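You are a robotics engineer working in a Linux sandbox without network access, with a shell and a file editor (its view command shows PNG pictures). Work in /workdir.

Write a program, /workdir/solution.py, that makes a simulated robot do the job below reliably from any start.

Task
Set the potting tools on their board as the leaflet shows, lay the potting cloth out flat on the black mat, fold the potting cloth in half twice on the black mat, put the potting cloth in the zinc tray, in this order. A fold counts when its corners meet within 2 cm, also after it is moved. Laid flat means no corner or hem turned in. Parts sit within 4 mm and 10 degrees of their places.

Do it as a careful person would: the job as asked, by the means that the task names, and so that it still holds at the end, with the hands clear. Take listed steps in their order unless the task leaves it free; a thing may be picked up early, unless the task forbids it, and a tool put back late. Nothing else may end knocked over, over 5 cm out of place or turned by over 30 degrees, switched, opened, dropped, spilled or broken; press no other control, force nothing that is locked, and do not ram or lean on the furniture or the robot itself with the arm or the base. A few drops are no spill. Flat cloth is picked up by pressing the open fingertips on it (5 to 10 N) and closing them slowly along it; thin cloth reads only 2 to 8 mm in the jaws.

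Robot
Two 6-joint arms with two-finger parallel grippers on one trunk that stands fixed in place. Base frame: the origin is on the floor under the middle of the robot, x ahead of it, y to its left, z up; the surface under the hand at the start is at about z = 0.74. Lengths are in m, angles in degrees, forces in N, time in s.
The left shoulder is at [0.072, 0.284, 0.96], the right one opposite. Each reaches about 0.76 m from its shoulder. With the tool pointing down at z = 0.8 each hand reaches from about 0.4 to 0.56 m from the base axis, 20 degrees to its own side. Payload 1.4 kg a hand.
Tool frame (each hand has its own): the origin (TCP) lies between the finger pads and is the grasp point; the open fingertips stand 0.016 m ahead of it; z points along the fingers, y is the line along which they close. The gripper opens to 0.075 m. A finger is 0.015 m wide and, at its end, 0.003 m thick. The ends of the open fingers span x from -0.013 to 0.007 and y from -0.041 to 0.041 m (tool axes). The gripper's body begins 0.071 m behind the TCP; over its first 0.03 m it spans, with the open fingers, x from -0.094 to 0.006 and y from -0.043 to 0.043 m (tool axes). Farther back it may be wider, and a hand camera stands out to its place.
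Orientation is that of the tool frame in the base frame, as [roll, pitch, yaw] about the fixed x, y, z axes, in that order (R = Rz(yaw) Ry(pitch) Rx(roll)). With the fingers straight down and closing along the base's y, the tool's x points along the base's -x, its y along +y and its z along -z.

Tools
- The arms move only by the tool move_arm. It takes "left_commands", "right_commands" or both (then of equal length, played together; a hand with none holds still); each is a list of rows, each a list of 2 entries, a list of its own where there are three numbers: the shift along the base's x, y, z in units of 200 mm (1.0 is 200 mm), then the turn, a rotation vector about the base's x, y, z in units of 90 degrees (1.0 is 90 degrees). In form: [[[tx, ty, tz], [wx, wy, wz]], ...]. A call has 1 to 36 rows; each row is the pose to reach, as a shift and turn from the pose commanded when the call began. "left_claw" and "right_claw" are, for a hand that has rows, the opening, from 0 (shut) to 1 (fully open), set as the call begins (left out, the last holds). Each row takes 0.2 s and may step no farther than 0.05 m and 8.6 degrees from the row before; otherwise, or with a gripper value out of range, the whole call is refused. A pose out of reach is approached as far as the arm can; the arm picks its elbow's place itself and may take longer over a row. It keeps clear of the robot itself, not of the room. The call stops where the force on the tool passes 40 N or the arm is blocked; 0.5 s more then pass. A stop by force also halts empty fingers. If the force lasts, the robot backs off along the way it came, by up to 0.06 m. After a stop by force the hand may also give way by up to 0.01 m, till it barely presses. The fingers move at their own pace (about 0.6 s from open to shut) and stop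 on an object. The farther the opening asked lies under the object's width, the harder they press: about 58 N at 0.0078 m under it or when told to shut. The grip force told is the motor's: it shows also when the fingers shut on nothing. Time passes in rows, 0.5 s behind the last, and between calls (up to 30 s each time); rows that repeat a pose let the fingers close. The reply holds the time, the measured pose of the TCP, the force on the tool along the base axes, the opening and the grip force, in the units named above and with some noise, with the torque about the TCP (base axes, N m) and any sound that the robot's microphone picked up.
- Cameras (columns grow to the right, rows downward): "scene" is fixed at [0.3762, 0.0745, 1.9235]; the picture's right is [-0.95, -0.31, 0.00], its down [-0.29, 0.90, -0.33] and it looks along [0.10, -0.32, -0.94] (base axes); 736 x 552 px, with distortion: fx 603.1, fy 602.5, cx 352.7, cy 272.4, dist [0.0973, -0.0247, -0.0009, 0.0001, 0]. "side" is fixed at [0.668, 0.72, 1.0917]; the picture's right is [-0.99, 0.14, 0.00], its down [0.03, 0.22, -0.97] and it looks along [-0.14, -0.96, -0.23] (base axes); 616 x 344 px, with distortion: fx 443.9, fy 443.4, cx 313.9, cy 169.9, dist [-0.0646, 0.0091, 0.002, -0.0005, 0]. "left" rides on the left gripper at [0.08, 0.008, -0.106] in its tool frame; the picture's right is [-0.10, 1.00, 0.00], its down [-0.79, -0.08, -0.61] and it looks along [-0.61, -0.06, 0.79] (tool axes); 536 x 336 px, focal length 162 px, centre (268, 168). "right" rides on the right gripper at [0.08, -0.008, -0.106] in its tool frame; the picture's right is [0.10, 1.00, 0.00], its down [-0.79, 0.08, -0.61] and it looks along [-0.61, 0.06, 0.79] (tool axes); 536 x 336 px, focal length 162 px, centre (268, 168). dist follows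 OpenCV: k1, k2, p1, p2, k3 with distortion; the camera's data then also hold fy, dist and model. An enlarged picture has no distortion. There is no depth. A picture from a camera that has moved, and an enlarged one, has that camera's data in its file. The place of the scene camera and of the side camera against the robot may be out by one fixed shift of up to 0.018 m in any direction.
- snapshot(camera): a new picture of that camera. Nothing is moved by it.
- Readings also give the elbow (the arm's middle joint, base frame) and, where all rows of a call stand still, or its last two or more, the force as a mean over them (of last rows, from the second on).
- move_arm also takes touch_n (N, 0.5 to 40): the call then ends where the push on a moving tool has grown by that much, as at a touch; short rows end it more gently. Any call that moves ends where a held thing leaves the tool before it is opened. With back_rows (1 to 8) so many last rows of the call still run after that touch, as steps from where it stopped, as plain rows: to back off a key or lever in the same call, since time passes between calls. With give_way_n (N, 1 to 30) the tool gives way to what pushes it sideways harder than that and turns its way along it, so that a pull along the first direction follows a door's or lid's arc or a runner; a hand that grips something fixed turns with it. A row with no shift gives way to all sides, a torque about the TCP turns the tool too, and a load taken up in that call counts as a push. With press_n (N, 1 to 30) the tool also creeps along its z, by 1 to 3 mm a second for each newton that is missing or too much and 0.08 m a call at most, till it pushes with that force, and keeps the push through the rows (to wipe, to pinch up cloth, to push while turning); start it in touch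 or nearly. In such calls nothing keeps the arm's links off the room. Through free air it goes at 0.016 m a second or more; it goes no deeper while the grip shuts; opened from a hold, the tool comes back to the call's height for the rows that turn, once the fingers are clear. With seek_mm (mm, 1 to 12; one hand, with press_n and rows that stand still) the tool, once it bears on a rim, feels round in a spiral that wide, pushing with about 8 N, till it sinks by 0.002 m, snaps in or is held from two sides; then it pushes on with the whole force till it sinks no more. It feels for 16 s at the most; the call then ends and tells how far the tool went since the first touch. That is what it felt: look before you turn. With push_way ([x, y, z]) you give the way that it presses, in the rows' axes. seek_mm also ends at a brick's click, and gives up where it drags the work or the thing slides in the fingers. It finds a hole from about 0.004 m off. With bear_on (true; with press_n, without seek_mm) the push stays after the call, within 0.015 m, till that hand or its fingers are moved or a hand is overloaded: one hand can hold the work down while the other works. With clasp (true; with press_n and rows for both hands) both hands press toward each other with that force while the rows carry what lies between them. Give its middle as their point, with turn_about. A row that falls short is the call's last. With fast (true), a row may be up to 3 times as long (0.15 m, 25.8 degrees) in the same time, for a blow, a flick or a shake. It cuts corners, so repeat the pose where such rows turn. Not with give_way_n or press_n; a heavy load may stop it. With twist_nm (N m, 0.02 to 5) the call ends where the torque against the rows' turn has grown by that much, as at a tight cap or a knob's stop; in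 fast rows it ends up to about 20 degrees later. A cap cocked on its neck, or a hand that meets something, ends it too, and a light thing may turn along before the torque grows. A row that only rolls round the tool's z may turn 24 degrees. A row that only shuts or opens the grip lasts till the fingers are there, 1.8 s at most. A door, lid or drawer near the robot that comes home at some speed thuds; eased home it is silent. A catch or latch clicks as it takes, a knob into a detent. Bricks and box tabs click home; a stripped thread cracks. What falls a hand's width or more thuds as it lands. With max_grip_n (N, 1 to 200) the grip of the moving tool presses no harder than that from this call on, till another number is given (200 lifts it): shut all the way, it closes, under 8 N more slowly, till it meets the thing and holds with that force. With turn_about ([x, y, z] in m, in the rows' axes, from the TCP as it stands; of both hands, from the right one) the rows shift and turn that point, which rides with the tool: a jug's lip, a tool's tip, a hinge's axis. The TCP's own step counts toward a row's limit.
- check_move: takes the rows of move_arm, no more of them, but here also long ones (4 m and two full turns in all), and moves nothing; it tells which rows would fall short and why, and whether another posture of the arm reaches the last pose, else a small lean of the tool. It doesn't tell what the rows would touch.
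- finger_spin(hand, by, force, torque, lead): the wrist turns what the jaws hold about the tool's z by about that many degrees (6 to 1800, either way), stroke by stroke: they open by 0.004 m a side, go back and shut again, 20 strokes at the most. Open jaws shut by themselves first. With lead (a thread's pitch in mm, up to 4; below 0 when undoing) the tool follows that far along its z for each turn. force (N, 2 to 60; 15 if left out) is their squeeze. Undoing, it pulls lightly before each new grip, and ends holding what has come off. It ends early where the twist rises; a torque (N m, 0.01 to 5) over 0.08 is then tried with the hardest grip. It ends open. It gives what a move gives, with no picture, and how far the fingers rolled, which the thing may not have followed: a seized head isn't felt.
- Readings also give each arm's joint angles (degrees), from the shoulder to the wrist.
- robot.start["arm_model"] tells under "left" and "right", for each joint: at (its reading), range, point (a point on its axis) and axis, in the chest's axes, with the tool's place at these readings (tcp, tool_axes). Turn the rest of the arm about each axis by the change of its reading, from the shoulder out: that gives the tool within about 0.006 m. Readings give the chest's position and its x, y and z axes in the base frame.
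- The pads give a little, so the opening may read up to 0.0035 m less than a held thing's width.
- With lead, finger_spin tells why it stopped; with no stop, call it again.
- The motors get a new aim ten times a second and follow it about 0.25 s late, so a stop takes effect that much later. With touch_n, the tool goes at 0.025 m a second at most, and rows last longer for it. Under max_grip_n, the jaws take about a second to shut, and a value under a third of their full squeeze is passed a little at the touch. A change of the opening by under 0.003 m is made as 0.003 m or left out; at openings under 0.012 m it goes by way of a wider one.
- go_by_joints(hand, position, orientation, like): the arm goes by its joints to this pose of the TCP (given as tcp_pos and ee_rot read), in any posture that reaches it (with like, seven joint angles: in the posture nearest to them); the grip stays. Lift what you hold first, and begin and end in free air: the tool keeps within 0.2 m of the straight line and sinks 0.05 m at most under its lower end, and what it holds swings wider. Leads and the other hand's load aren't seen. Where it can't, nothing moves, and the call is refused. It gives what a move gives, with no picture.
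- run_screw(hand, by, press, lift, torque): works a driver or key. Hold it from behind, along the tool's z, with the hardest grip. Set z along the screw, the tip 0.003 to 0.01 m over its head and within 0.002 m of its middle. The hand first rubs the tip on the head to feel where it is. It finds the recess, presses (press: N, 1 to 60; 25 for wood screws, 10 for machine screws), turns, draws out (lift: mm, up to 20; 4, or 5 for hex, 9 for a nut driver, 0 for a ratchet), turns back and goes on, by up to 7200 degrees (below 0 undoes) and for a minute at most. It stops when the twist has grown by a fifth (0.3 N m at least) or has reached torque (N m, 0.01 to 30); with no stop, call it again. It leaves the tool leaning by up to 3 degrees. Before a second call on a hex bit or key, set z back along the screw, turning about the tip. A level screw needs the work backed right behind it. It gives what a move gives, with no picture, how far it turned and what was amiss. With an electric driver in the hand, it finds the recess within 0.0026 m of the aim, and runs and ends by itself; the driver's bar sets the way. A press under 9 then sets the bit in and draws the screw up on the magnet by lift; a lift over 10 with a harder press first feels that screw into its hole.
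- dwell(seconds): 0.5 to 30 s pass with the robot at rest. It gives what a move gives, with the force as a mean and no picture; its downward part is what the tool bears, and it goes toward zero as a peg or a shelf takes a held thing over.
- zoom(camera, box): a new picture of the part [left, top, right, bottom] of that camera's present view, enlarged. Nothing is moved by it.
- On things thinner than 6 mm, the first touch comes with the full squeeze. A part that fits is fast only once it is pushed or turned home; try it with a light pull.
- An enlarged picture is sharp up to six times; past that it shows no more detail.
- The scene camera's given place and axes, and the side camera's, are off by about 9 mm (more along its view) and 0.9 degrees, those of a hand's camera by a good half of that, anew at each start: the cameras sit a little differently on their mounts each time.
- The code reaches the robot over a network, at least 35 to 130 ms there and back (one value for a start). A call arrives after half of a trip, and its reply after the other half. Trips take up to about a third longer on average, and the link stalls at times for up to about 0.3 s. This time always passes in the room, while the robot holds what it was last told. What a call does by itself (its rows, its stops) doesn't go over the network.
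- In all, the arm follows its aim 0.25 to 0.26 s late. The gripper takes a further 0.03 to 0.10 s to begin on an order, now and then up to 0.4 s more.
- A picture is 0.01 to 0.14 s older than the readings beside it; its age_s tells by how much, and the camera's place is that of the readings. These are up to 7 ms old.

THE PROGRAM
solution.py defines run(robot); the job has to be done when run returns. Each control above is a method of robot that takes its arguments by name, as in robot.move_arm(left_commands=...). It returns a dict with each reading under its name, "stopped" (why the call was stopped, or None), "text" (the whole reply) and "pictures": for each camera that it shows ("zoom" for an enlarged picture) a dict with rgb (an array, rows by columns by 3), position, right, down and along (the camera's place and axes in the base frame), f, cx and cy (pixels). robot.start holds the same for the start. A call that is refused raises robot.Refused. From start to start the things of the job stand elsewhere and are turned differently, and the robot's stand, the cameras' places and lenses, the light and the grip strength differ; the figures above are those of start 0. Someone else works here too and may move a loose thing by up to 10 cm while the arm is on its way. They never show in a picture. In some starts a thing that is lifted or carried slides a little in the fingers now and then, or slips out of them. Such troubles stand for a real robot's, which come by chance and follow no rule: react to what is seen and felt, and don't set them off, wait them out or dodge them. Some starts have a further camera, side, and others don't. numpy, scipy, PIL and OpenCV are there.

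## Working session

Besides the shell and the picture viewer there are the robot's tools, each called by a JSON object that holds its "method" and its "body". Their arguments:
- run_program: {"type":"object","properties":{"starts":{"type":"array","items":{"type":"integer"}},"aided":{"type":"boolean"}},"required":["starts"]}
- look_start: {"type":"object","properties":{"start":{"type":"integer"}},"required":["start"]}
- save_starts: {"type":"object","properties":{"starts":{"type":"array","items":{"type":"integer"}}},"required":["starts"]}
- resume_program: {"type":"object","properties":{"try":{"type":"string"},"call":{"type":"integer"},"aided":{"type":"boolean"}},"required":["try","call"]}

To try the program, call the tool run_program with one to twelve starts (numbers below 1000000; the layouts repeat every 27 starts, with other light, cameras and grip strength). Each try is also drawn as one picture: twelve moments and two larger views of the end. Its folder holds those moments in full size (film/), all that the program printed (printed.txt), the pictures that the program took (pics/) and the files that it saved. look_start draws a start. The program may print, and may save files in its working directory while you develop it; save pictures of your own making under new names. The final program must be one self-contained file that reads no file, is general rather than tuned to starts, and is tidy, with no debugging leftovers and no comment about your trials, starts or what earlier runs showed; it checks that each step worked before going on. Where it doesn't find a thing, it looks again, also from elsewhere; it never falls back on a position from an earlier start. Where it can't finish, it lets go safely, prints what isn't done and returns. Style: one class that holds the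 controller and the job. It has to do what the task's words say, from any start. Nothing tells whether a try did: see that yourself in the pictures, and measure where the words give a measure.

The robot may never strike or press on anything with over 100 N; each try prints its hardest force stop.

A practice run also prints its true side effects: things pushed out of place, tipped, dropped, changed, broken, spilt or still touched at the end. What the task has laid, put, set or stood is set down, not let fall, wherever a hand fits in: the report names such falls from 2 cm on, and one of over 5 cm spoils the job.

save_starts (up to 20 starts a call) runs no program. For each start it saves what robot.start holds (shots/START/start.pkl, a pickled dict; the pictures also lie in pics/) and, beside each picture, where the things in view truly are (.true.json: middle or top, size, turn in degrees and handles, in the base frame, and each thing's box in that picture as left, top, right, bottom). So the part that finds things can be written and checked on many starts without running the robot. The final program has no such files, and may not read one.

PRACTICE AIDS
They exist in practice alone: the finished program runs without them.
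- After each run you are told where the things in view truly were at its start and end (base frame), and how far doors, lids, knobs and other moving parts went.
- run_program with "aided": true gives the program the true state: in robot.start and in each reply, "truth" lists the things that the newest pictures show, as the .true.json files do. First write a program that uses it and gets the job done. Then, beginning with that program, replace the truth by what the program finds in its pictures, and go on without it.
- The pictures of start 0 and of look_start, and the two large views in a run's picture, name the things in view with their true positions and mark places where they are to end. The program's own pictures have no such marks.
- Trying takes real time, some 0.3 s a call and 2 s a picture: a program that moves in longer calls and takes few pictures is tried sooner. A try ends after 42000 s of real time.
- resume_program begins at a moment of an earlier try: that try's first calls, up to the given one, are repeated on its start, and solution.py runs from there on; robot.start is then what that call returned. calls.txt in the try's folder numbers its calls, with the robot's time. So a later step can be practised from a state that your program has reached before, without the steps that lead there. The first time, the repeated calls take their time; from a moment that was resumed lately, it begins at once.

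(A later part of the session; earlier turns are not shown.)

```bash
cd /workdir && cat mock.py | head -60; grep -n "short" runs/036*/dev.txt | cut -c1-330 | tail -3
```

```text
# kinematic stand-in for the robot: catches crashes and infeasible plans offline
exec(open('/workdir/dev.py').read())
import time
def log(*a):
    if VERB: print(*a)
VERB=True
def dev_hang(j): pass
def dev_end(j): pass
def TT(t,z=None):
    c=t.get('centre',t.get('top'));return flat_pose(c[0],c[1],c[2] if z is None else z,math.radians(t['yaw']))
def layout(i):
    t={}
    for k in (i%27+27,i%27):
        if k<40: t.update(truth(k))
    for f in glob.glob('/workdir/tmp/truth_%d.pkl'%(i%27)): t={**pickle.load(open(f,'rb')),**t}
    return t
class Mock:
    class Refused(Exception): pass
    def __init__(s,i):
        s.start=start(i);s.cmd={h:read_pose(s.start,h) for h in HANDS};s.gap={h:.075 for h in HANDS};s.clock=0;s.tex=None;s.width=.002;s.maxspan=9;s.calls=0;s.stuck={};s.far=0
    def read(s):
        r={'stopped':None,'clock':s.clock,'text':''};P={h:s.stuck.get(h,s.cmd[h]).copy() for h in HANDS}
        d=apply(P['left'],FINGERTIP)-apply(P['right'],FINGERTIP)
        if max(s.gap.values())<.005 and norm(d)>s.maxspan and P['left'][2,3]>1:
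            for h in HANDS: P[h][:3,3]-=SIDE[h]*unit(d)*(norm(d)-s.maxspan)*.25
        for h in HANDS:
            r[h+'_tcp_pos']=P[h][:3,3].tolist();r[h+'_ee_rot']=Rotation.from_matrix(P[h][:3,:3]).as_euler('xyz',degrees=True).tolist();r[h+'_finger_gap']=s.gap[h];r[h+'_ft_force']=[0,0,0];r[h+'_grip_force']=0;r[h+'_joint angles']=[0]*7
        return r
    def move_arm(s,**k):
        s.calls+=1
        for h in HANDS:
            rows=k.get(h+'_commands')
            if rows is None: continue
            assert 1<=len(rows)<=36;A=s.cmd[h];last=A;m=3 if k.get('fast') else 1
            for t,w in rows:
                T=pose(turn(np.array(w)*math.pi/2)@A[:3,:3],A[:3,3]+np.array(t)*.2);S=inverse(last)@T
                assert norm(S[:3,3])<=.05*m and norm(turn_of(S))<=math.radians(8.6)*m,('row too long',norm(S[:3,3]),norm(turn_of(S)));last=T
                s.far+=solve_arm(h,T)[1]<-.05 and h not in s.stuck
            s.cmd[h]=last;n=len(rows)
            if 'press_n' in k and h not in s.stuck:
                s.stuck[h]=last;s.cmd[h]=shifted(last,(k['press_n']+3)*give(h,solve_arm(h,last)[0])[1])
            elif 'press_n' not in k: s.stuck.pop(h,0)
            if h+'_claw' in k: s.gap[h]=max(s.width,k[h+'_claw']*.075)
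        s.clock+=.2*n+.6;return s.read()
    def go_by_joints(s,hand,position,orientation,like=None):
        s.cmd[hand]=pose(Rotation.from_euler('xyz',orientation,degrees=True).as_matrix(),position);s.stuck.pop(hand,0);s.clock+=1;return s.read()
    def dwell(s,seconds): s.clock+=seconds;return s.read()
    def cam(s,name,box=None):
        p=dict(s.start['pictures'][name]);h,w=p['rgb'].shape[:2]
        if name in HANDS:
            T=s.cmd[name]@MOUNT[name];p.update(position=T[:3,3],right=T[:3,0],down=T[:3,1],along=T[:3,2])
        if box is not None:
            assert box[2]>box[0] and box[3]>box[1] and box[0]>=0 and box[1]>=0 and box[2]<=w and box[3]<=h,box
            k=min(736/(box[2]-box[0]),736/(box[3]-box[1]));w,h=int(k*(box[2]-box[0])),int(k*(box[3]-box[1]))
            p.update(f=p['f']*k,fy=p.get('fy',p['f'])*k,cx=(p['cx']-box[0])*k,cy=(p['cy']-box[1])*k,dist=None)
        c=camera_of(p);P=on_plane(c,np.stack(np.meshgrid(np.arange(w),np.arange(h)),-1),MAT_Z)
        p['rgb']=sample(s.tex,(P[...,:2]-s.org)/.001);return p
    def snapshot(s,camera): return {'pictures':{camera:s.cam(camera)}}
    def zoom(s,camera,box): return {'pictures':{'zoom':s.cam(camera,box)}}
def mock_job(i):
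1:[103.  95.  87.  79.  71.  63.  55.  47.  40.  32.  24.  16.   9.   1.  -6. -13. -19. -23. -24. -21. -23. -29.] left hand would fall short: row 1, 2, 3, 4, 5, 6, 7, 8, 9, 10, 11 (row 1: the arm would meet the robot's body; short by 0.048 m and 4.0 degrees; another posture of the arm reaches the last pose)
```

```bash
cd /workdir && python - <<'EOF'
import re
p='src/h_plan.py';s=open(p).read()
a=s.index('    def plan_carry(');b=s.index('    def follow(')
s=s[:a]+'''    def plan_carry(self, hand, points, start, wishes, hinge=None, others=None):
        """Tool poses, near the wished axes, that lead the fingertips from a start pose through points; and their cost.

        A hinge is the tool axis that lies along a held crease; others are the other hand's poses at the same times."""
        last, body = self.angles_for(hand, start)[0][None], hand_balls(0.01)
        body, turns = body[body[:, 2] < -0.005], NEAR_TURNS if hinge is None else hinge_turns(hinge)
        totals, layers = np.zeros(1), []
        for i, (p, wish) in enumerate(zip(points, wishes)):
            if hinge is None:
                T = tip_poses(np.concatenate([wish @ turns, turn([0, 0, heading(p - SHOULDER[hand])]) @ STANCES]), p)
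                cost = 0.7 * (2 - T[:, :3, 1] @ wish[:, 1] - T[:, :3, 2] @ wish[:, 2])
            else:
                T = tip_poses(wish @ turns, p)
                cost = 6 * (1 - T[:, :3, :3] @ hinge @ (wish @ hinge)) + (6 if i == len(points) - 1 else 0.5) * (1 - T[:, :3, 2] @ wish[:, 2])
            q, slack = self.angles_for(hand, T)
            cost += 3 * np.maximum(0.2 - slack, 0)
            best = np.argsort(cost + 100 * (slack < 0.04))[:min(250, (slack >= 0.04).sum())]
            if not len(best):
                return None, math.inf
            T, q = T[best], q[best]
            room = self.clearance(hand, T, q, 0.01, skip=("table", OTHER[hand]))
            room = np.minimum(room, (placed(T, body[:, :3])[..., 2] - body[:, 3]).min(1) - MAT_Z + 0.018)
            cost = cost[best] + 60 * np.maximum(0.028 - room, 0) + 50 * (room < 0.008)
            if others is not None:
                cost += crowding(self.arms_apart({hand: T, OTHER[hand]: others[i][None]})) / 2
            steps = totals + 3 * (((q[:, None] - last) * [1, 1, 1, 1, 1, 0.6]) ** 2).sum(2)
            layers.append((T, steps.argmin(1)))
            totals, last = steps.min(1) + cost, q
        k, poses = totals.argmin(), []
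        for T, back in layers[::-1]:
            poses.insert(0, T[k])
            k = back[k]
        return poses, float(totals.min())

'''+s[b:]
a=s.index('    def plan_routes(')
s=s[:a]+'''    def plan_routes(self, starts, routes, axes=None, creased=False):
        """Plans the fingertips' polylines from start poses; axes are the wished tool axes at their corners."""
        plans, costs, tasks = {}, {}, {}
        points, at = waypoints([[apply(starts[h], FINGERTIP), *routes[h]] for h in routes], 0.06)
        for h, p in zip(routes, points):
            marks = [pose(R) for R in [starts[h][:3, :3], *(axes[h] if axes else [starts[h][:3, :3]] * len(routes[h]))]]
            wishes = [blend(marks[math.ceil(s) - 1], marks[math.ceil(s)], s - math.ceil(s) + 1)[:3, :3] for s in at]
            tasks[h] = (h, p, starts[h], wishes, unit(np.cross(starts[h][:3, 1], UP)) @ starts[h][:3, :3] if creased else None)
            plans[h], costs[h] = self.plan_carry(*tasks[h])
            if costs[h] >= 50:
                return plans, costs[h]
        if len(plans) == 2 and crowding(self.arms_apart({h: np.array(plans[h]) for h in HANDS})).any():
            for h in (*HANDS, HANDS[0]):
                plans[h], costs[h] = self.plan_carry(*tasks[h], plans[OTHER[h]])
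        return plans, sum(costs.values())

    def carry(self, routes, axes=None, step=0.03, **options):
        """Leads the fingertips of one or both hands along polylines; returns False if there is no clear way."""
        plans, cost = self.plan_routes({h: self.where(h) for h in routes}, routes, axes)
        if cost < 50:
            self.follow(plans, step, **options)
        return cost < 50

    def passable(self, plans):
        """Whether the robot itself finds the hands' way through these poses clear of its body and of its other arm."""
        rows = {}
        for h, poses in plans.items():
            origin = tool_pose(h, self.aim[h])
            goals = [tool_pose(h, q) for q in self.angles_for(h, np.array(poses))[0]]
            rows[h + "_commands"] = [(pose_change(origin, T) / ROW_UNITS[:, None]).tolist() for T in goals[:36]]
        try:
            text = self.robot.check_move(**rows)["text"]
        except self.robot.Refused:
            return True
        if "short" in text: log('   impassable', text[:300])  # DEV
        return not any(float(metres) > 0.004 for metres in re.findall(r"short by ([0-9.]+) m", text))
'''
open(p,'w').write(s)
p='src/a_geom.py';s=open(p).read();s=s.replace('import math\n','import math\nimport re\n');open(p,'w').write(s)
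p='src/d_space.py';s=open(p).read()
s=s.replace('''def tip_poses(''','''def hinge_turns(hinge):
    """Turns of a tool that holds a crease: wide ones about the crease, and small ones about the other two axes."""
    y = np.array([0.0, 1.0, 0.0])
    return np.array([turn(tilt * hinge) @ turn(twist * y) @ turn(skew * np.cross(hinge, y)) for tilt in np.radians(np.arange(-60, 61, 7.5))
                     for twist in np.radians(np.arange(-24, 25, 8)) for skew in np.radians([-10, 0, 10])])


def crowding(apart):
    """The cost of bringing the two arms this near to each other."""
    return 30 * np.maximum(0.045 - apart, 0) + 100 * (apart < 0.012)


def tip_poses(''',1)
open(p,'w').write(s)
p='src/p_cloth.py';s=open(p).read()
s=s.replace('''    def pinch_pair(self, points, along, gap, moves=()):''','''    def pinch_pair(self, points, along, gap):''')
s=s.replace('''along, gap, 0.0, moves) for h in HANDS)''','''along, gap, 0.0) for h in HANDS)''')
s=s.replace('''        apart = np.min([self.arms_apart({"left": move @ A[i], "right": move @ B[k]}, gap) for move in [np.eye(4), *moves]], 0)
        cost = a[i] + b[k] + 60 * np.maximum(0.025 - apart, 0) + 50 * (apart < 0.006)
''','''        cost = a[i] + b[k] + 2 * crowding(self.arms_apart({"left": A[i], "right": B[k]}, gap))
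''')
s=s.replace('''PINCH_GAP).min() > 0.015''','''PINCH_GAP).min() > 0.025''')
open(p,'w').write(s)
p='src/e_cloth_vision.py';s=open(p).read();s=s.replace('0.045, 0.06, 0.02, 0.014','0.045, 0.05, 0.02, 0.014').replace('FOLD_DRAG, RIDGE = 0.03, 0.025','FOLD_DRAG, FOLD_TILT, RIDGE = 0.03, 0.8, 0.024');open(p,'w').write(s)
EOF
grep -n "strict" src/*.py | cut -c1-140
cat > t51.py <<'EOF'
# cache mock jobs after make-room for all layouts
exec(open('mock.py').read());VERB=False
out={}
for i in range(27):
    try: j,t=mock_job(i)
    except Exception as e: print(i,'ERR',e);continue
    j.homes={'board':j.board,'tray':j.tray};j.poses={}
    for _ in range(2):
        p=j.plan_board_aside()
        if p: j.board=shifted(j.board,p.by)
    j.poses={it.name:j.board@it.seat for it in KIT}
    def dt(by): j.tray=shifted(j.tray,by)
    j.drag_tray=dt;j.clear_tray();del j.drag_tray
    out[i]={k:v for k,v in vars(j).items() if k not in('robot','scene') and not callable(v)}
    print(i,j.mat[:2,3].round(2),round(np.degrees(heading(j.table_frame()[:,0]))),'tray',j.tray[:2,3].round(2),round(np.degrees(heading(j.tray[:,0]))),'intr %.2f %.2f'%(j.intrusion(j.board,BOARD_HALF),j.intrusion(j.tray,TRAY_HALF)))
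import pickle;pickle.dump(out,open('tmp/rooms.pkl','wb'))
EOF
time python t51.py
```

```text
src/g_arms.py:129:        """Nudges the tool until it rests at a pose, its height less strictly."""
src/q_fold.py:65:            option.plans, effort = self.plan_routes(option.grip.poses, routes, axes, strict=6)
src/q_fold.py:131:                    plans, cost = self.plan_routes({hand: T}, {hand: route}, {hand: [T[:3, :3]] + [turn(swing * UP) @ T[:3
0 [ 0.38 -0.31] -45 tray [ 0.21 -0.74] -42 intr -0.01 -0.05
1 [0.44 0.1 ] 0 tray [ 0.52 -0.32] -103 intr 0.01 -0.01
2 [0.39 0.15] 0 tray [ 0.49 -0.31] 67 intr 0.01 -0.03
3 [0.39 0.15] 0 tray [ 0.54 -0.28] 105 intr 0.01 -0.02
4 [0.54 0.1 ] 0 tray [ 0.55 -0.33] -166 intr 0.02 -0.03
5 [0.39 0.05] 0 tray [ 0.43 -0.41] 136 intr 0.01 -0.02
6 ERR 'zinc tray'
7 [0.49 0.15] 0 tray [ 0.47 -0.31] -16 intr 0.01 -0.05
8 ERR 'zinc tray'
9 [0.49 0.15] 0 tray [ 0.48 -0.31] -17 intr 0.04 -0.05
10 ERR 'black mat'
11 [0.44 0.1 ] 0 tray [ 0.47 -0.37] 50 intr 0.02 -0.03
12 [0.44 0.1 ] 0 tray [ 0.41 -0.35] 147 intr 0.01 -0.02
13 [0.44 0.  ] 0 tray [ 0.4  -0.44] -110 intr -0.02 -0.02
14 [ 0.49 -0.05] 0 tray [ 0.51 -0.49] 158 intr 0.01 -0.02
15 [0.49 0.15] 0 tray [ 0.47 -0.31] -43 intr 0.01 -0.03
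16 [ 0.39 -0.05] 0 tray [ 0.39 -0.49] 64 intr 0.01 -0.01
17 [ 0.49 -0.05] 0 tray [ 0.55 -0.49] 13 intr 0.01 -0.04
18 [0.39 0.15] 0 tray [ 0.37 -0.32] -1 intr -0.02 -0.10
19 ERR 'zinc tray'
20 [ 0.39 -0.05] 0 tray [ 0.56 -0.46] 93 intr 0.01 -0.03
21 [0.44 0.2 ] 0 tray [ 0.47 -0.2 ] 0 intr 0.01 -0.03
22 [0.49 0.05] 0 tray [ 0.51 -0.37] -9 intr 0.01 -0.02
23 [0.44 0.1 ] 0 tray [ 0.52 -0.36] -95 intr 0.01 -0.06
24 [0.39 0.15] 0 tray [ 0.45 -0.3 ] 96 intr 0.01 -0.05
25 [0.39 0.25] 0 tray [ 0.57 -0.19] 34 intr -0.04 -0.02
26 [0.49 0.  ] 0 tray [ 0.47 -0.43] -102 intr 0.01 -0.02
real	0m19.183s
user	0m18.799s
sys	0m0.287s
```

```bash
cd /workdir && cat > src/q_fold.py <<'EOF'

    # ------------------------------------------------------------ folding

    def footprint_costs(self, ground, middles, u, half):
        """How unfit the mat is for a rectangle of cloth at these middles, with its first half size along u."""
        shape = box_grid((0, 0), half, 0.02)[:, :2] @ np.array([u, across(u)])
        return map_value(ground, ground.cost, np.asarray(middles)[..., None, :] + shape).mean(-1)

    def crease_grips(self, view, corners, sides):
        """The ways for two hands to pinch a crease that runs from the middle of one of these sides to the opposite one."""
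        halves, grips = (corners + np.roll(corners, -1, 0)) / 2, []
        for k in sides:
            u = unit(halves[k] - halves[k - 2])
            left, right = inset_point(view, halves[k], -u, HEM_INSET), inset_point(view, halves[k - 2], u, HEM_INSET)
            poses, cost = self.pinch_pair({"left": left, "right": right}, heading(across(u)), FOLD_GAP)
            grips.append(NS(u=u, middle=(left + right) / 2, reach=norm(left - right) / 2, poses=poses, cost=cost))
        return [grip for grip in grips if grip.cost < 50]

    def fold_places(self, grips, swings, sequel):
        """Where cloth that hangs from its crease may be laid, best first; sequel(middles, u, way) rates a place for the next step."""
        ground, middles, places = self.ground_costs(), box_grid(self.mat[:2, 3], (0.14, 0.14), 0.014)[:, :2], []
        for grip, swing, side in itertools.product(grips, np.radians(swings), (1, -1)):
            u = direction(heading(grip.u) + swing)
            way = side * across(u)
            lying = 8 * self.footprint_costs(ground, middles, u, (grip.reach + HEM_INSET + 0.005, HALF_SIDE / 2 + 0.005))
            cost = grip.cost + lying + 0.2 * abs(swing) + sequel(middles, u, way)
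            ends = {h: middles + SIDE[h] * u * grip.reach + way * (HALF_SIDE / 2 - RIDGE) for h in HANDS}
            starts = {h: end - way * (HALF_SIDE + FOLD_DRAG) for h, end in ends.items()}
            cost = cost + 0.5 * (arms_crossing(ends) + arms_crossing(starts))
            cost = cost + 0.03 * map_value(ground, ground.cost, middles - way * (HALF_SIDE / 2 + FOLD_DRAG))
            for h in HANDS:
                last, first = (np.linalg.norm(p[h] - SHOULDER[h][:2], axis=1) for p in (ends, starts))
                cost = cost + (8 * np.maximum(last - 0.56, 0) + 8 * np.maximum(first - 0.62, 0) + 8 * np.maximum(0.22 - np.minimum(last, first), 0)
                               + 15 * np.maximum(0.06 - map_value(ground, ground.room, ends[h]), 0))
            places += [NS(cost=float(cost[k]), grip=grip, swing=swing, u=u, way=way, middle=middles[k], lying=lying[k])
                       for k in np.argsort(cost)[[0, 4, 14]]]
        return sorted(places, key=lambda place: place.cost)

    def plan_fold(self, place, tilt):
        """Tool poses that lift the cloth by its crease and lay it at a place, the fingers at last tilted toward it; and their cost."""
        grip, routes, axes, parts = place.grip, {}, {}, np.array([0.0, 0.25, 0.5, 0.75])
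        lay = np.array(self.lay_route(place.middle + place.way * (HALF_SIDE / 2 - RIDGE), place.way, HALF_SIDE, FOLD_DRAG))
        lay[-1, 2] += 0.005 * tilt
        high = lift_to(grip.middle, lay[0, 2])
        pivots, swings = np.vstack([high + np.outer(parts, lay[0] - high), lay]), place.swing * np.r_[parts, np.ones(len(lay))]
        tilts = np.outer(np.r_[np.zeros(len(pivots) - 2), tilt, tilt], lift_to(across(place.way), 0.0))
        for h in HANDS:
            routes[h] = [p + turn(swing * UP) @ lift_to(SIDE[h] * grip.reach * grip.u, 0.0) for p, swing in zip(pivots, swings)]
            axes[h] = [turn(t) @ turn(swing * UP) @ grip.poses[h][:3, :3] for t, swing in zip(tilts, swings)]
        return self.plan_routes(grip.poses, routes, axes, creased=True)

    def best_folds(self, places, tilt, further=lambda place: 0.0):
        """The first few places that the arms can serve, with their plans, best first."""
        found = []
        for place in places[:70]:
            extra = further(place)
            if extra < 50 and (len(found) < 3 or place.cost + extra < min(p.cost for p in found)):
                place.plans, effort = self.plan_fold(place, tilt)
                place.parts = (place.cost, place.lying, extra, effort)  # DEV
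                place.cost += extra + 0.12 * effort
                found += [place] if effort < 50 else []
            if len(found) == 7:
                break
        return sorted(found, key=lambda place: place.cost)

    def first_folds(self, view):
        """Ways to fold the flat cloth into a strip that can be folded again, its closed edge toward the tray."""
        square_on = unit(sum(SIDE[h] * unit(SHOULDER[h][:2] - self.mat[:2, 3]) for h in HANDS))

        def sequel(middles, u, way):
            crease = across(u) * np.sign(across(u)[1])
            reach = sum(np.maximum(np.linalg.norm(middles + SIDE[h] * crease * 0.08 - SHOULDER[h][:2], axis=1) - 0.5, 0) for h in HANDS)
            return 3 * (1 - square_on @ crease) + 8 * reach + 0.8 * (way @ crease < 0 if False else way @ crease > 0) * 2

        def second_grip(place):
            crease = across(place.u) * np.sign(across(place.u)[1])
            points = {h: place.middle + [0.012, 0] + SIDE[h] * crease * (HALF_SIDE / 2 - HEM_INSET - 0.006) for h in HANDS}
            return 0.6 * self.pinch_pair(points, heading(place.u), FOLD_GAP)[1]

        grips = self.crease_grips(view, squareness(view).corners, range(4))
        return self.best_folds(self.fold_places(grips, range(-130, 131, 10), sequel), FOLD_TILT, second_grip)

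    def second_folds(self, view, closed):
        """Ways to fold the strip, whose closed edge faces a direction, so that the closed corner points to the tray."""
        def sequel(middles, u, way):
            corner = unit(way + u * np.sign(u @ closed))
            return 0.5 * np.arccos(np.clip(corner @ unit(self.tray[:2, 3] - self.mat[:2, 3]), -1, 1))

        corners = hem_corners(view)
        sides = np.linalg.norm(np.roll(corners, -1, 0) - corners, axis=1)
        grips = self.crease_grips(view, corners, (0, 2) if sides[0] + sides[2] > sides[1] + sides[3] else (1, 3))
        return self.best_folds(self.fold_places(grips, range(-30, 31, 15), sequel), 0.0)

    def fold(self, view, places):
        """Pinches the crease with both hands, lifts the cloth and lays it at the first passable place; gives that place, or None."""
        for place in places:
            poses = place.grip.poses
            for hand, T in poses.items():
                if norm(self.where(hand) - shifted(T, 0.06 * UP)) > 0.1:
                    self.travel(hand, shifted(T, 0.06 * UP), FOLD_GAP, still=2)
            if self.passable({h: [T, *place.plans[h]] for h, T in poses.items()}):
                break
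        else:
            return None
        dev_place(self, place)  # DEV
        shifts = {h: self.cloth_shift(h, view, apply(T, FINGERTIP)[:2]) for h, T in poses.items()}
        if any(shift is None for shift in shifts.values()):
            return None
        held = self.pinch({h: shifted(T, lift_to(shifts[h], 0.0)) for h, T in poses.items()}, FOLD_GAP, 0.012, 0.003)
        dev_ridge(self, view, place, shifts)  # DEV
        if not held:
            self.let_go(HANDS, FOLD_GAP)
            return None
        self.follow(place.plans, 0.03, free=False)
        dev_laid(self)  # DEV
        self.release_crease(HANDS)
        return place

    def release_crease(self, hands):
        """Opens a little and draws the fingers back off the crease."""
        if max(self.tip(h)[2] for h in hands) > MAT_Z + 0.03:
            return self.put_down()
        self.work_jaws(hands, 0.016)
        back = {h: shifted(self.where(h), 0.004 * UP - 0.035 * self.where(h)[:3, 2]) for h in hands}
        return self.follow({h: [T, shifted(T, 0.05 * UP)] for h, T in back.items()}, 0.02, still=0)

    # ------------------------------------------------------------ taking the folded cloth to the tray

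    def plan_tow(self, point, along, middle, height):
        """How one hand takes the folded cloth by its crease at a point and tows it, low, over the rim into the tray."""
        goal, lead = self.tray[:2, 3], norm(point - middle)
        tip, facing, track = point, heading(point - middle), []
        while len(track) < 120:
            ahead = goal + lead * direction(facing) - tip
            steer = np.clip(wrap(heading(ahead) - facing), -0.9, 0.9)
            track.append((*tip, facing - heading(point - middle)))
            if norm(ahead) < 0.007:
                break
            tip, facing = tip + 0.01 * direction(facing + steer), facing + 0.01 * math.sin(steer) / TOW_BAR
        track = np.array(track)[np.linspace(0, len(track) - 1, len(track) // 4 + 2).astype(int)[1:]]
        route = lift_to(track, np.r_[np.full(len(track) - 1, MAT_Z + height), TRAY_Z + 0.009])
        best = NS(cost=math.inf)
        for hand in HANDS:
            poses, costs = self.pinch_options(hand, point, along, TOW_GAP, 0.0, height=MAT_Z + 0.007)
            for half in np.split(np.arange(len(poses)), 2):
                k = half[costs[half].argmin()]
                if costs[k] < min(best.cost, 50):
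                    plans, cost = self.plan_routes({hand: poses[k]}, {hand: route}, {hand: [turn(a * UP) @ poses[k, :3, :3] for a in track[:, 2]]}, True)
                    if cost < 50 and costs[k] + 0.2 * cost < best.cost:
                        best = NS(cost=costs[k] + 0.2 * cost, hand=hand, pose=poses[k], plans=plans, swing=track[-1, 2])
        return best

    def tow(self, view, closed, way, height=0.035, aside=0.03):
        """Tows the folded cloth, whose first and second crease face these directions, into the tray; tells whether it was held."""
        corners = hem_corners(view)
        k = np.argmax(corners @ (closed + way))
        near = sorted((corners[k - 1], corners[(k + 1) % 4]), key=lambda c: c @ way)
        back, along = unit(near[0] - corners[k]), unit(near[1] - corners[k])
        point = near[0] - back * min(norm(near[0] - corners[k]) - 0.003, HALF_SIDE - RIDGE + 0.008) + aside * along
        plan = self.plan_tow(point, heading(across(along)), corners.mean(0), height)
        log('   tow', plan.cost, plan.cost < 50 and (plan.hand, round(np.degrees(plan.swing))), 'size %.3f %.3f' % (norm(near[0] - corners[k]), norm(near[1] - corners[k])))  # DEV
        if plan.cost >= 50:
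            return False
        hand = plan.hand
        self.travel(hand, shifted(plan.pose, 0.07 * UP), TOW_GAP, still=2)
        self.follow({hand: [shifted(plan.pose, 0.035 * UP)]}, 0.02)
        self.settle(hand, shifted(plan.pose, 0.035 * UP), 0.002, 2)
        self.follow({hand: [plan.pose]}, 0.012)
        self.settle(hand, plan.pose, 0.002, 2)
        self.work_jaws([hand], 0, 2, max_grip_n=25)
        log('   tow grip', self.gap(hand))  # DEV
        if not self.holds_cloth(hand):
            self.let_go([hand], TOW_GAP)
            return False
        dev_follow(self, plan.plans)  # DEV
        self.release_crease([hand])
        return True
EOF
sed -i 's/ + 0.8 \* (way @ crease < 0 if False else way @ crease > 0) \* 2/ + 1.6 * (way @ crease > 0)/' src/q_fold.py
sed -i 's/^FOLD_DRAG, FOLD_TILT, RIDGE = 0.03, 0.8, 0.024/HALF_SIDE, FOLD_DRAG, FOLD_TILT, RIDGE = CLOTH_SIDE \/ 2, 0.03, 0.8, 0.024\nTOW_GAP, TOW_BAR = 0.036, 0.13/' src/e_cloth_vision.py
cat > t52.py <<'EOF'
# offline fold planning over layouts
exec(open('mock.py').read());exec(open('vl.py').read().split('def job')[0]);VERB=False
R=pickle.load(open('tmp/rooms.pkl','rb'))
def rect(mid,u,half):
    G=plan_points(mid,.3);m=(np.abs((G-mid)@u)<half[0])&(np.abs((G-mid)@across(u))<half[1])
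    t=np.zeros(m.shape+(3,),np.float32);t[m]=(.2,-.2,5);return cloth_view(G[0,0],t,np.zeros(m.shape,bool))
for i in map(int,sys.argv[1:]):
    if i not in R: continue
    j,_=mock_job(i);vars(j).update(R[i]);j.park();t0=time.time()
    F=j.table_frame();C=j.best_square(apply(F,box_corners([0,0,0],[.188,.188,0])[[0,2,6,4]][::-1])[:,:2])
    v=rect(C.mean(0),unit(C[1]-C[0]),(.188,.188))
    P=j.first_folds(v);t1=time.time()-t0
    if not P: print(i,'NO FOLD1 %.0fs'%t1);continue
    p=P[0];deg=lambda v:round(np.degrees(heading(v)))
    tl=lambda p:[round(np.degrees(np.arcsin(abs(p.plans[h][-1][2,1])))) for h in HANDS]
    s='%2d mat %s F1 grip %d swing %d mid %s way %d %s tilt %s ap %.0f %.0fs'%(i,j.mat[:2,3].round(2),deg(p.grip.u),np.degrees(p.swing),(p.middle-j.mat[:2,3]).round(2),deg(p.way),np.round(p.parts,1),tl(p),1e3*j.arms_apart({h:np.array(p.plans[h]) for h in HANDS}).min(),t1)
    v=rect(p.middle,p.u,(.188,.094));t0=time.time();Q=j.second_folds(v,p.way)
    if not Q: print(s,'NO FOLD2');continue
    q=Q[0];s+=' | F2 swing %d mid %s way %d %s tilt %s ap %.0f %.0fs'%(np.degrees(q.swing),(q.middle-j.mat[:2,3]).round(2),deg(q.way),np.round(q.parts,1),tl(q),1e3*j.arms_apart({h:np.array(q.plans[h]) for h in HANDS}).min(),time.time()-t0)
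    cl=q.u*np.sign(q.u@p.way);w=j.plan_tow(q.middle+q.way*.07+cl*.064,heading(q.way),q.middle-.012*q.way,.035)
    print(s,'| tow %.1f'%w.cost,w.cost<50 and (w.hand[0],round(np.degrees(w.swing))),flush=True)
EOF
(python t52.py 0 1 2 3 4 5 7 9 11 12 13 14 > tmp/a.txt 2>&1 &  python t52.py 15 16 17 18 20 21 22 23 24 25 26 > tmp/b.txt 2>&1; wait); cat tmp/a.txt tmp/b.txt
```

```text
0 NO FOLD1 2s
 1 mat [0.44 0.1 ] F1 grip 90 swing -50 mid [-0.03 -0.06] way -50 [1.2 0.5 0.8 8.3] tilt [1, 31] ap 81 6s | F2 swing 0 mid [-0.07 -0.06] way -140 [1.1 0.  0.  6.6] tilt [24, 7] ap 18 5s | tow 0.6 ('r', 50)
 2 mat [0.39 0.15] F1 grip 90 swing 70 mid [ 0.01 -0.07] way -110 [ 2.   0.1  0.5 11.4] tilt [13, 39] ap 54 8s | F2 swing -14 mid [ 0.01 -0.07] way -35 [0.8 0.  0.  3.6] tilt [15, 0] ap 46 3s | tow 0.2 ('r', -4)
 3 mat [0.39 0.15] F1 grip 90 swing 70 mid [ 0.01 -0.07] way -110 [ 2.   0.1  0.5 11.4] tilt [13, 39] ap 54 7s | F2 swing 0 mid [ 0.07 -0.07] way -20 [0.7 0.  0.  3.5] tilt [15, 0] ap 46 3s | tow 0.3 ('r', -26)
4 NO FOLD1 4s
 5 mat [0.39 0.05] F1 grip 90 swing -50 mid [ 0.   -0.01] way -50 [0.8 0.  0.5 9.3] tilt [1, 38] ap 111 4s | F2 swing 0 mid [ 0.04 -0.07] way -140 [0.8 0.  0.  4.6] tilt [0, 7] ap 45 7s | tow 0.3 ('r', 17)
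 7 mat [0.49 0.15] F1 grip 90 swing 20 mid [-0.06 -0.01] way -160 [3.1 0.  1.9 6.3] tilt [16, 23] ap 109 8s | F2 swing 29 mid [-0.07 -0.08] way -40 [2.4 0.  0.  5.7] tilt [15, 7] ap 25 6s | tow 0.2 ('r', -3)
 9 mat [0.49 0.15] F1 grip 86 swing -70 mid [-0.01 -0.07] way 106 [ 3.3  0.1  0.5 11.8] tilt [68, 1] ap 69 12s | F2 swing 0 mid [-0.08 -0.07] way -164 [1.7 0.  0.  4.7] tilt [15, 7] ap 43 8s | tow inf False
11 mat [0.44 0.1 ] F1 grip 90 swing -50 mid [-0.03 -0.04] way -50 [ 1.   0.4  0.9 10.4] tilt [2, 38] ap 107 7s | F2 swing 0 mid [-0.04 -0.07] way -140 [1.  0.  0.  5.4] tilt [0, 7] ap 24 5s | tow 0.3 ('r', 32)
12 mat [0.44 0.1 ] F1 grip 90 swing -59 mid [-0.01 -0.03] way -60 [0.7 0.1 0.5 9.4] tilt [14, 38] ap 104 5s | F2 swing 0 mid [-0.07 -0.01] way -150 [0.8 0.  0.  3.8] tilt [15, 7] ap 46 5s | tow 0.3 ('r', 39)
13 mat [0.44 0.  ] F1 grip 90 swing -59 mid [-0.01  0.04] way -60 [1.  0.1 0.5 9.5] tilt [14, 38] ap 104 4s | F2 swing 0 mid [-0.04 -0.03] way -150 [0.8 0.  0.  3.5] tilt [0, 7] ap 46 6s | tow 0.3 ('r', 33)
14 mat [ 0.49 -0.05] F1 grip 90 swing 70 mid [-0.01 -0.03] way -110 [ 1.5  0.1  0.6 14.4] tilt [8, 63] ap 58 7s | F2 swing -14 mid [-0.07  0.03] way -35 [0.8 0.  0.  4.8] tilt [15, 0] ap 46 7s | tow 0.3 ('r', -7)
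15 mat [0.49 0.15] F1 grip 90 swing 20 mid [-0.06 -0.01] way -160 [3.2 0.  1.9 6. ] tilt [23, 23] ap 117 7s | F2 swing 29 mid [-0.07 -0.08] way -40 [2.4 0.  0.  5.8] tilt [6, 0] ap 25 6s | tow 0.3 ('r', -4)
16 mat [ 0.39 -0.05] F1 grip 90 swing 50 mid [ 0.01 -0.01] way -130 [1.  0.  0.7 9.8] tilt [14, 46] ap 91 4s | F2 swing 0 mid [0.04 0.06] way -40 [0.9 0.  0.  5.1] tilt [15, 0] ap 45 7s | tow 0.3 ('r', -22)
17 mat [ 0.49 -0.05] F1 grip 90 swing 70 mid [-0.01  0.01] way -110 [ 1.5  0.1  0.5 12.6] tilt [16, 62] ap 52 3s | F2 swing -14 mid [-0.06  0.04] way -35 [0.8 0.  0.  4.5] tilt [15, 7] ap 41 6s | tow 0.4 ('r', -4)
18 mat [0.39 0.15] F1 grip 90 swing 70 mid [ 0.01 -0.07] way -110 [ 2.   0.1  0.5 11.4] tilt [13, 46] ap 62 8s | F2 swing -14 mid [-0.01 -0.07] way -35 [0.8 0.  0.  3.7] tilt [7, 0] ap 46 4s | tow 0.3 ('r', -25)
20 mat [ 0.39 -0.05] F1 grip 90 swing 50 mid [ 0.01 -0.01] way -130 [1.  0.  0.7 9.8] tilt [14, 46] ap 91 6s | F2 swing 14 mid [0.07 0.04] way -25 [0.9 0.  0.  4.7] tilt [15, 0] ap 44 8s | tow 0.4 ('r', -20)
21 mat [0.44 0.2 ] F1 grip 90 swing -80 mid [ 0.  -0.1] way 100 [ 2.8  0.1  0.5 16.2] tilt [69, 2] ap 53 11s | F2 swing 0 mid [-0.04 -0.08] way -170 [1.8 0.  0.  3.5] tilt [0, 7] ap 47 8s | tow inf False
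22 mat [0.49 0.05] F1 grip 90 swing 80 mid [ 0.   -0.07] way -100 [ 1.8  0.   0.5 15.3] tilt [8, 69] ap 72 6s | F2 swing -29 mid [-0.06 -0.06] way -40 [0.8 0.  0.  4.2] tilt [22, 0] ap 44 7s | tow 0.2 ('r', 3)
23 mat [0.44 0.1 ] F1 grip 90 swing 59 mid [ 0.   -0.04] way -120 [1.8 0.  0.5 9.4] tilt [13, 32] ap 57 6s | F2 swing 0 mid [-0.07  0.01] way -30 [0.7 0.  0.  4.1] tilt [7, 0] ap 46 2s | tow 0.3 ('r', -4)
24 mat [0.39 0.15] F1 grip 90 swing 70 mid [ 0.01 -0.07] way -110 [ 2.   0.1  0.5 11.4] tilt [13, 39] ap 54 8s | F2 swing -14 mid [ 0.04 -0.08] way -35 [0.8 0.  0.  3.6] tilt [15, 0] ap 46 3s | tow 0.2 ('r', -18)
25 mat [0.39 0.25] F1 grip 90 swing -59 mid [ 0.   -0.08] way -60 [1.6 0.6 0.5 8.9] tilt [5, 38] ap 71 5s | F2 swing -14 mid [-0.03 -0.1 ] way -165 [1.2 0.  0.  4.8] tilt [7, 0] ap 46 2s | tow inf False
26 mat [0.49 0.  ] F1 grip 90 swing 70 mid [-0.01 -0.01] way -110 [ 1.8  0.1  0.5 13. ] tilt [16, 62] ap 55 5s | F2 swing -14 mid [-0.07  0.03] way -35 [0.9 0.  0.  4.2] tilt [15, 0] ap 46 6s | tow 0.3 ('r', -14)
```

```bash
cd /workdir && python - <<'EOF'
p='src/q_fold.py';s=open(p).read()
a=s.index('    def fold_places(');b=s.index('    def fold(self')
s=s[:a]+'''    def fold_places(self, grips, sequel):
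        """Where cloth that hangs from its crease may be laid, best first; sequel(way) rates the way that the crease comes to face."""
        ground, middles, places = self.ground_costs(), box_grid(self.mat[:2, 3], (0.14, 0.14), 0.014)[:, :2], []
        for grip, side in itertools.product(grips, (1, -1)):
            way = side * across(grip.u)
            cost = (grip.cost + sequel(way) + 8 * self.footprint_costs(ground, middles, grip.u, (grip.reach + HEM_INSET + 0.01, HALF_SIDE / 2 + 0.015))
                    + 0.1 * map_value(ground, ground.cost, middles - way * (HALF_SIDE / 2 + FOLD_DRAG)) + np.linalg.norm(middles - grip.middle, axis=1))
            for h in HANDS:
                end = middles + SIDE[h] * grip.u * grip.reach + way * (HALF_SIDE / 2 - RIDGE)
                last, first = (np.linalg.norm(p - SHOULDER[h][:2], axis=1) for p in (end, end - way * (HALF_SIDE + FOLD_DRAG)))
                cost = cost + (8 * np.maximum(last - 0.5, 0) + 8 * np.maximum(first - 0.6, 0) + 8 * np.maximum(0.26 - np.minimum(last, first), 0)
                               + 15 * np.maximum(0.06 - map_value(ground, ground.room, end), 0))
            places += [NS(cost=float(cost[k]), grip=grip, way=way, middle=middles[k]) for k in np.argsort(cost)[[0, 8, 30, 80]]]
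        return sorted(places, key=lambda place: place.cost)

    def plan_folds(self, grips, tilt, sequel):
        """Ways to lift the cloth by its crease and lay it down, the fingers at last tilted toward it; best first."""
        found = []
        for place in self.fold_places(grips, sequel):
            grip = place.grip
            lay = self.lay_route(place.middle + place.way * (HALF_SIDE / 2 - RIDGE), place.way, HALF_SIDE, FOLD_DRAG)
            route = np.array([lift_to(grip.middle, lay[0][2]), *lay[:-1], lay[-1] + 0.005 * tilt * UP])
            tilts = [np.eye(3)] * (len(route) - 2) + [turn(tilt * lift_to(across(place.way), 0.0))] * 2
            place.plans, effort = self.plan_routes(grip.poses, {h: route + lift_to(SIDE[h] * grip.reach * grip.u, 0.0) for h in HANDS},
                                                   {h: [R @ grip.poses[h][:3, :3] for R in tilts] for h in HANDS}, creased=True)
            place.parts = (grip.cost, place.cost, effort)  # DEV
            place.cost += 0.2 * effort
            found += [place] if effort < 50 else []
            if len(found) == 6:
                break
        return sorted(found, key=lambda place: place.cost)

    def to_tray(self):
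        return unit(self.tray[:2, 3] - self.mat[:2, 3])

    def first_folds(self, view):
        return self.plan_folds(self.crease_grips(view, squareness(view).corners, range(4)), FOLD_TILT, lambda way: -0.2 * way @ self.to_tray())

    def second_folds(self, view, closed):
        """Ways to fold the strip, whose closed edge faces a direction, so that the closed corner points to the tray."""
        corners = hem_corners(view)
        k = int(np.argmax(across(corners - np.roll(corners, -1, 0)) @ closed))
        return self.plan_folds(self.crease_grips(view, corners, (k, k - 2 if k > 1 else k + 2)), 0.0, lambda way: -0.6 * unit(way + closed) @ self.to_tray())

    def second_grip_cost(self, middle, closed):
        """How hard it is to pinch a strip, with this middle and closed edge, across its length."""
        reach = (HALF_SIDE / 2 - HEM_INSET - 0.006) * closed
        return min(self.pinch_pair({"left": middle + s * reach, "right": middle - s * reach}, heading(across(closed)), FOLD_GAP)[1] for s in (1, -1))

    def strip_places(self, middle, closed):
        """Places on the mat, as middle and closed edge, where the strip can be folded again; best first."""
        ground, middles, places = self.ground_costs(), box_grid(self.mat[:2, 3], (0.14, 0.14), 0.014)[:, :2], []
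        reach = np.max([np.linalg.norm(middles - SHOULDER[h][:2], axis=1) for h in HANDS], 0)
        for swing in np.radians(np.arange(-180, 180, 10)):
            facing = direction(heading(closed) + swing)
            cost = (6 * self.footprint_costs(ground, middles, facing, (HALF_SIDE / 2 + 0.01, HALF_SIDE + 0.01)) + 0.15 * abs(swing)
                    + np.linalg.norm(middles - middle, axis=1) - 0.8 * facing @ self.to_tray() + 5 * np.maximum(reach - 0.45, 0))
            places += [NS(cost=float(cost[k]), middle=middles[k], closed=facing, swing=swing) for k in np.argsort(cost)[[0, 5, 15]]]
        for place in places:
            place.cost += self.second_grip_cost(place.middle, place.closed)
        return sorted((place for place in places if place.cost < 50), key=lambda place: place.cost)

    def slide_strip(self, middle, place):
        """Presses the open fingertips on the middle of the strip, and turns and slides it toward a place."""
        for part in (1.0, 0.6, 0.3):
            swing, by = part * place.swing, part * (place.middle - middle)
            moves = [flat_pose(*middle + s * by, 0.0, s * swing) @ pose(p=-lift_to(middle, 0.0)) for s in (0.33, 0.67, 1.0)]
            options = [(h, *self.pinch_options(h, middle, heading(across(place.closed)) - place.swing + a, FULL_GAP, 0.0, moves))
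                       for h in HANDS for a in (0.0, 0.6, -0.6)]
            hand, poses, costs = min(options, key=lambda o: o[2].min())
            if costs.min() < 50:
                log('   slide', hand, np.round(by * 1e3), round(np.degrees(swing)), 'cost %.1f' % costs.min())  # DEV
                self.stroke(hand, poses[costs.argmin()], by, FULL_GAP, swing)
                return swing
        return 0.0

'''+s[b:]
open(p,'w').write(s)
p='src/p_cloth.py';s=open(p).read()
a=s.index('    def stroke(');b=s.index('    def holds_cloth(')
s=s[:a]+'''    def stroke(self, hand, T, by, gap, swing=0.0):
        """Presses the fingertips on the cloth and draws it along the mat, turning it as well."""
        self.travel(hand, shifted(T, 0.05 * UP), gap, still=0)
        self.touch_down({hand: T}, gap, 3)
        start, by, count = self.where(hand), lift_to(by, 0.0), math.ceil(max(norm(by) / 0.01 + 0.4, abs(swing) / 0.07))
        parts = np.arange(1, count + 1) / count
        path = tip_poses(np.array([turn(s * swing * UP) @ start[:3, :3] for s in parts]), self.tip(hand) + np.outer(parts, by + STROKE_LAG * unit(by)))
        self.aim[hand] = self.motor_angles(hand)
        self.play({hand: list(self.angles_for(hand, path)[0])}, **self.push([hand], 3))
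        self.trail.append({hand: self.tip(hand)})  # DEV
        self.follow({hand: [shifted(self.where(hand), 0.05 * UP)]}, 0.02, still=0)
        log('   stroke', hand, np.round(by * 1e3), np.round((np.array([t[hand] for t in self.trail]) - apply(T, FINGERTIP)) * 1e3).astype(int).tolist())  # DEV

'''+s[b:]
open(p,'w').write(s)
s=open('t52.py').read()
a=s.index("    s='%2d mat")
s=s[:a]+'''    s='%2d mat %s F1 grip %d mid %s way %d %s tilt %s %.0fs'%(i,j.mat[:2,3].round(2),deg(p.grip.u),(p.middle-j.mat[:2,3]).round(2),deg(p.way),np.round(p.parts,1),tl(p),t1)
    t0=time.time();S=j.strip_places(p.middle,p.way)
    if not S: print(s,'NO PLACE');continue
    g=S[0];s+=' | %d %s %.1f %.0fs'%(np.degrees(g.swing),(g.middle-j.mat[:2,3]).round(2),g.cost,time.time()-t0);j.stroke=lambda *a:0;s+=' did %d'%np.degrees(j.slide_strip(p.middle,g))
    v=rect(g.middle,g.closed,(.094,.188));t0=time.time();Q=j.second_folds(v,g.closed)
    if not Q: print(s,'NO FOLD2');continue
    q=Q[0];s+=' | F2 %s way %d %s tilt %s ap %.0f'%((q.middle-j.mat[:2,3]).round(2),deg(q.way),np.round(q.parts,1),tl(q),1e3*j.arms_apart({h:np.array(q.plans[h]) for h in HANDS}).min())
    w=j.plan_tow(q.middle+q.way*.07+g.closed*.064,heading(q.way),q.middle-.012*q.way,.035)
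    print(s,'| tow %.1f'%w.cost,w.cost<50 and (w.hand[0],round(np.degrees(w.swing))),flush=True)
'''
open('t52.py','w').write(s)
EOF
(python t52.py 0 1 2 4 5 7 9 13 > tmp/a.txt 2>&1 &  python t52.py 14 16 21 22 23 25 26 > tmp/b.txt 2>&1; wait); cat tmp/a.txt tmp/b.txt
```

```text
 0 mat [ 0.38 -0.31] F1 grip 135 mid [0.01 0.03] way 45 [1.3 1.5 5.6] tilt [38, 8] 3s | -140 [0.01 0.03] 1.8 1s did -140 | F2 [0.  0.1] way 175 [0.9 1.  3.3] tilt [7, 15] ap 47 | tow 0.7 ('r', 51)
 1 mat [0.44 0.1 ] F1 grip 90 mid [ 0.   -0.01] way 180 [0.1 0.1 5.3] tilt [23, 23] 2s | 90 [-0.01 -0.06] 0.6 3s did 90 | F2 [-0.01 -0.07] way -1 [0.7 0.2 3.7] tilt [0, 0] ap 46 | tow 0.2 ('r', -56)
 2 mat [0.39 0.15] F1 grip 90 mid [ 0.06 -0.01] way 180 [0.  0.1 5.8] tilt [23, 31] 2s | 90 [ 0.  -0.1] 0.5 3s did 90 | F2 [ 0.01 -0.1 ] way -1 [0.7 0.2 3.7] tilt [0, 0] ap 46 | tow 0.3 ('r', -56)
 4 mat [0.54 0.1 ] F1 grip 90 mid [-0.1  -0.01] way 180 [0.  0.3 5.6] tilt [23, 23] 2s | 90 [-0.01 -0.1 ] 0.9 2s did 90 | F2 [-0.1  -0.07] way 179 [0.7 0.4 2.8] tilt [0, 7] ap 46 | tow inf False
 5 mat [0.39 0.05] F1 grip 90 mid [ 0.   -0.01] way 180 [0.  0.  5.4] tilt [23, 23] 2s | 80 [ 0.01 -0.04] 0.4 4s did 80 | F2 [ 0.01 -0.04] way -10 [0.7 0.2 3.6] tilt [0, 0] ap 47 | tow 0.2 ('r', -55)
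 7 mat [0.49 0.15] F1 grip 90 mid [-0.04 -0.01] way 180 [0.  0.  5.5] tilt [23, 23] 2s | 90 [-0.01 -0.1 ] 0.8 2s did 90 | F2 [-0.04 -0.1 ] way 179 [0.7 0.3 3. ] tilt [0, 7] ap 46 | tow inf False
 9 mat [0.49 0.15] F1 grip 86 mid [-0.1  -0.03] way 176 [0.2 0.7 5. ] tilt [23, 23] 2s | 90 [-0.01 -0.1 ] 0.8 2s did 90 | F2 [-0.07 -0.08] way 176 [0.7 0.4 2.9] tilt [0, 7] ap 47 | tow inf False
13 mat [0.44 0.  ] F1 grip 90 mid [0. 0.] way 180 [ 0.  -0.   5.6] tilt [16, 23] 2s | 80 [0. 0.] 0.4 4s did 80 | F2 [-0.06  0.  ] way 170 [0.7 0.4 3. ] tilt [0, 7] ap 47 | tow inf False
14 mat [ 0.49 -0.05] F1 grip 90 mid [-0.03 -0.01] way 180 [0.  0.  5.4] tilt [23, 23] 2s | 90 [-0.01  0.04] 0.7 3s did 90 | F2 [-0.03  0.04] way 179 [0.7 0.4 3.1] tilt [7, 0] ap 46 | tow inf False
16 mat [ 0.39 -0.05] F1 grip 90 mid [ 0.07 -0.01] way 180 [0.  0.1 5.9] tilt [23, 23] 2s | 100 [0.01 0.04] 0.4 4s did 100 | F2 [0.   0.03] way -170 [0.7 0.2 3.2] tilt [7, 0] ap 47 | tow 0.6 ('r', 58)
21 mat [0.44 0.2 ] F1 grip 90 mid [-0.04 -0.01] way 180 [0.1 0.4 5.2] tilt [23, 31] 2s | 90 [-0.01 -0.1 ] 0.8 2s did 90 | F2 [-0.03 -0.1 ] way 179 [0.7 0.3 3.1] tilt [0, 7] ap 46 | tow inf False
22 mat [0.49 0.05] F1 grip 90 mid [ 0.   -0.01] way 180 [0.  0.  5.6] tilt [23, 23] 2s | 80 [ 0.   -0.04] 0.7 3s did 80 | F2 [-0.06 -0.03] way -10 [0.7 0.3 3.8] tilt [0, 0] ap 47 | tow 0.2 ('r', -44)
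23 mat [0.44 0.1 ] F1 grip 90 mid [ 0.   -0.01] way 180 [0.  0.  5.4] tilt [23, 23] 2s | 90 [-0.01 -0.06] 0.6 3s did 90 | F2 [-0.01 -0.07] way -1 [0.7 0.2 3.7] tilt [0, 0] ap 46 | tow 0.2 ('r', -55)
25 mat [0.39 0.25] F1 grip 90 mid [ 0.   -0.01] way 180 [0.  0.1 5.5] tilt [23, 23] 2s | 90 [ 0.  -0.1] 0.9 2s did 90 | F2 [ 0.  -0.1] way 179 [0.7 0.5 3.3] tilt [0, 7] ap 46 | tow inf False
26 mat [0.49 0.  ] F1 grip 90 mid [ 0.   -0.01] way 180 [0.1 0.1 5.6] tilt [23, 23] 2s | 90 [-0.01 -0.03] 0.7 3s did 90 | F2 [-0.08 -0.01] way 179 [0.7 0.3 2.8] tilt [7, 0] ap 46 | tow 2.2 ('r', 84)
```

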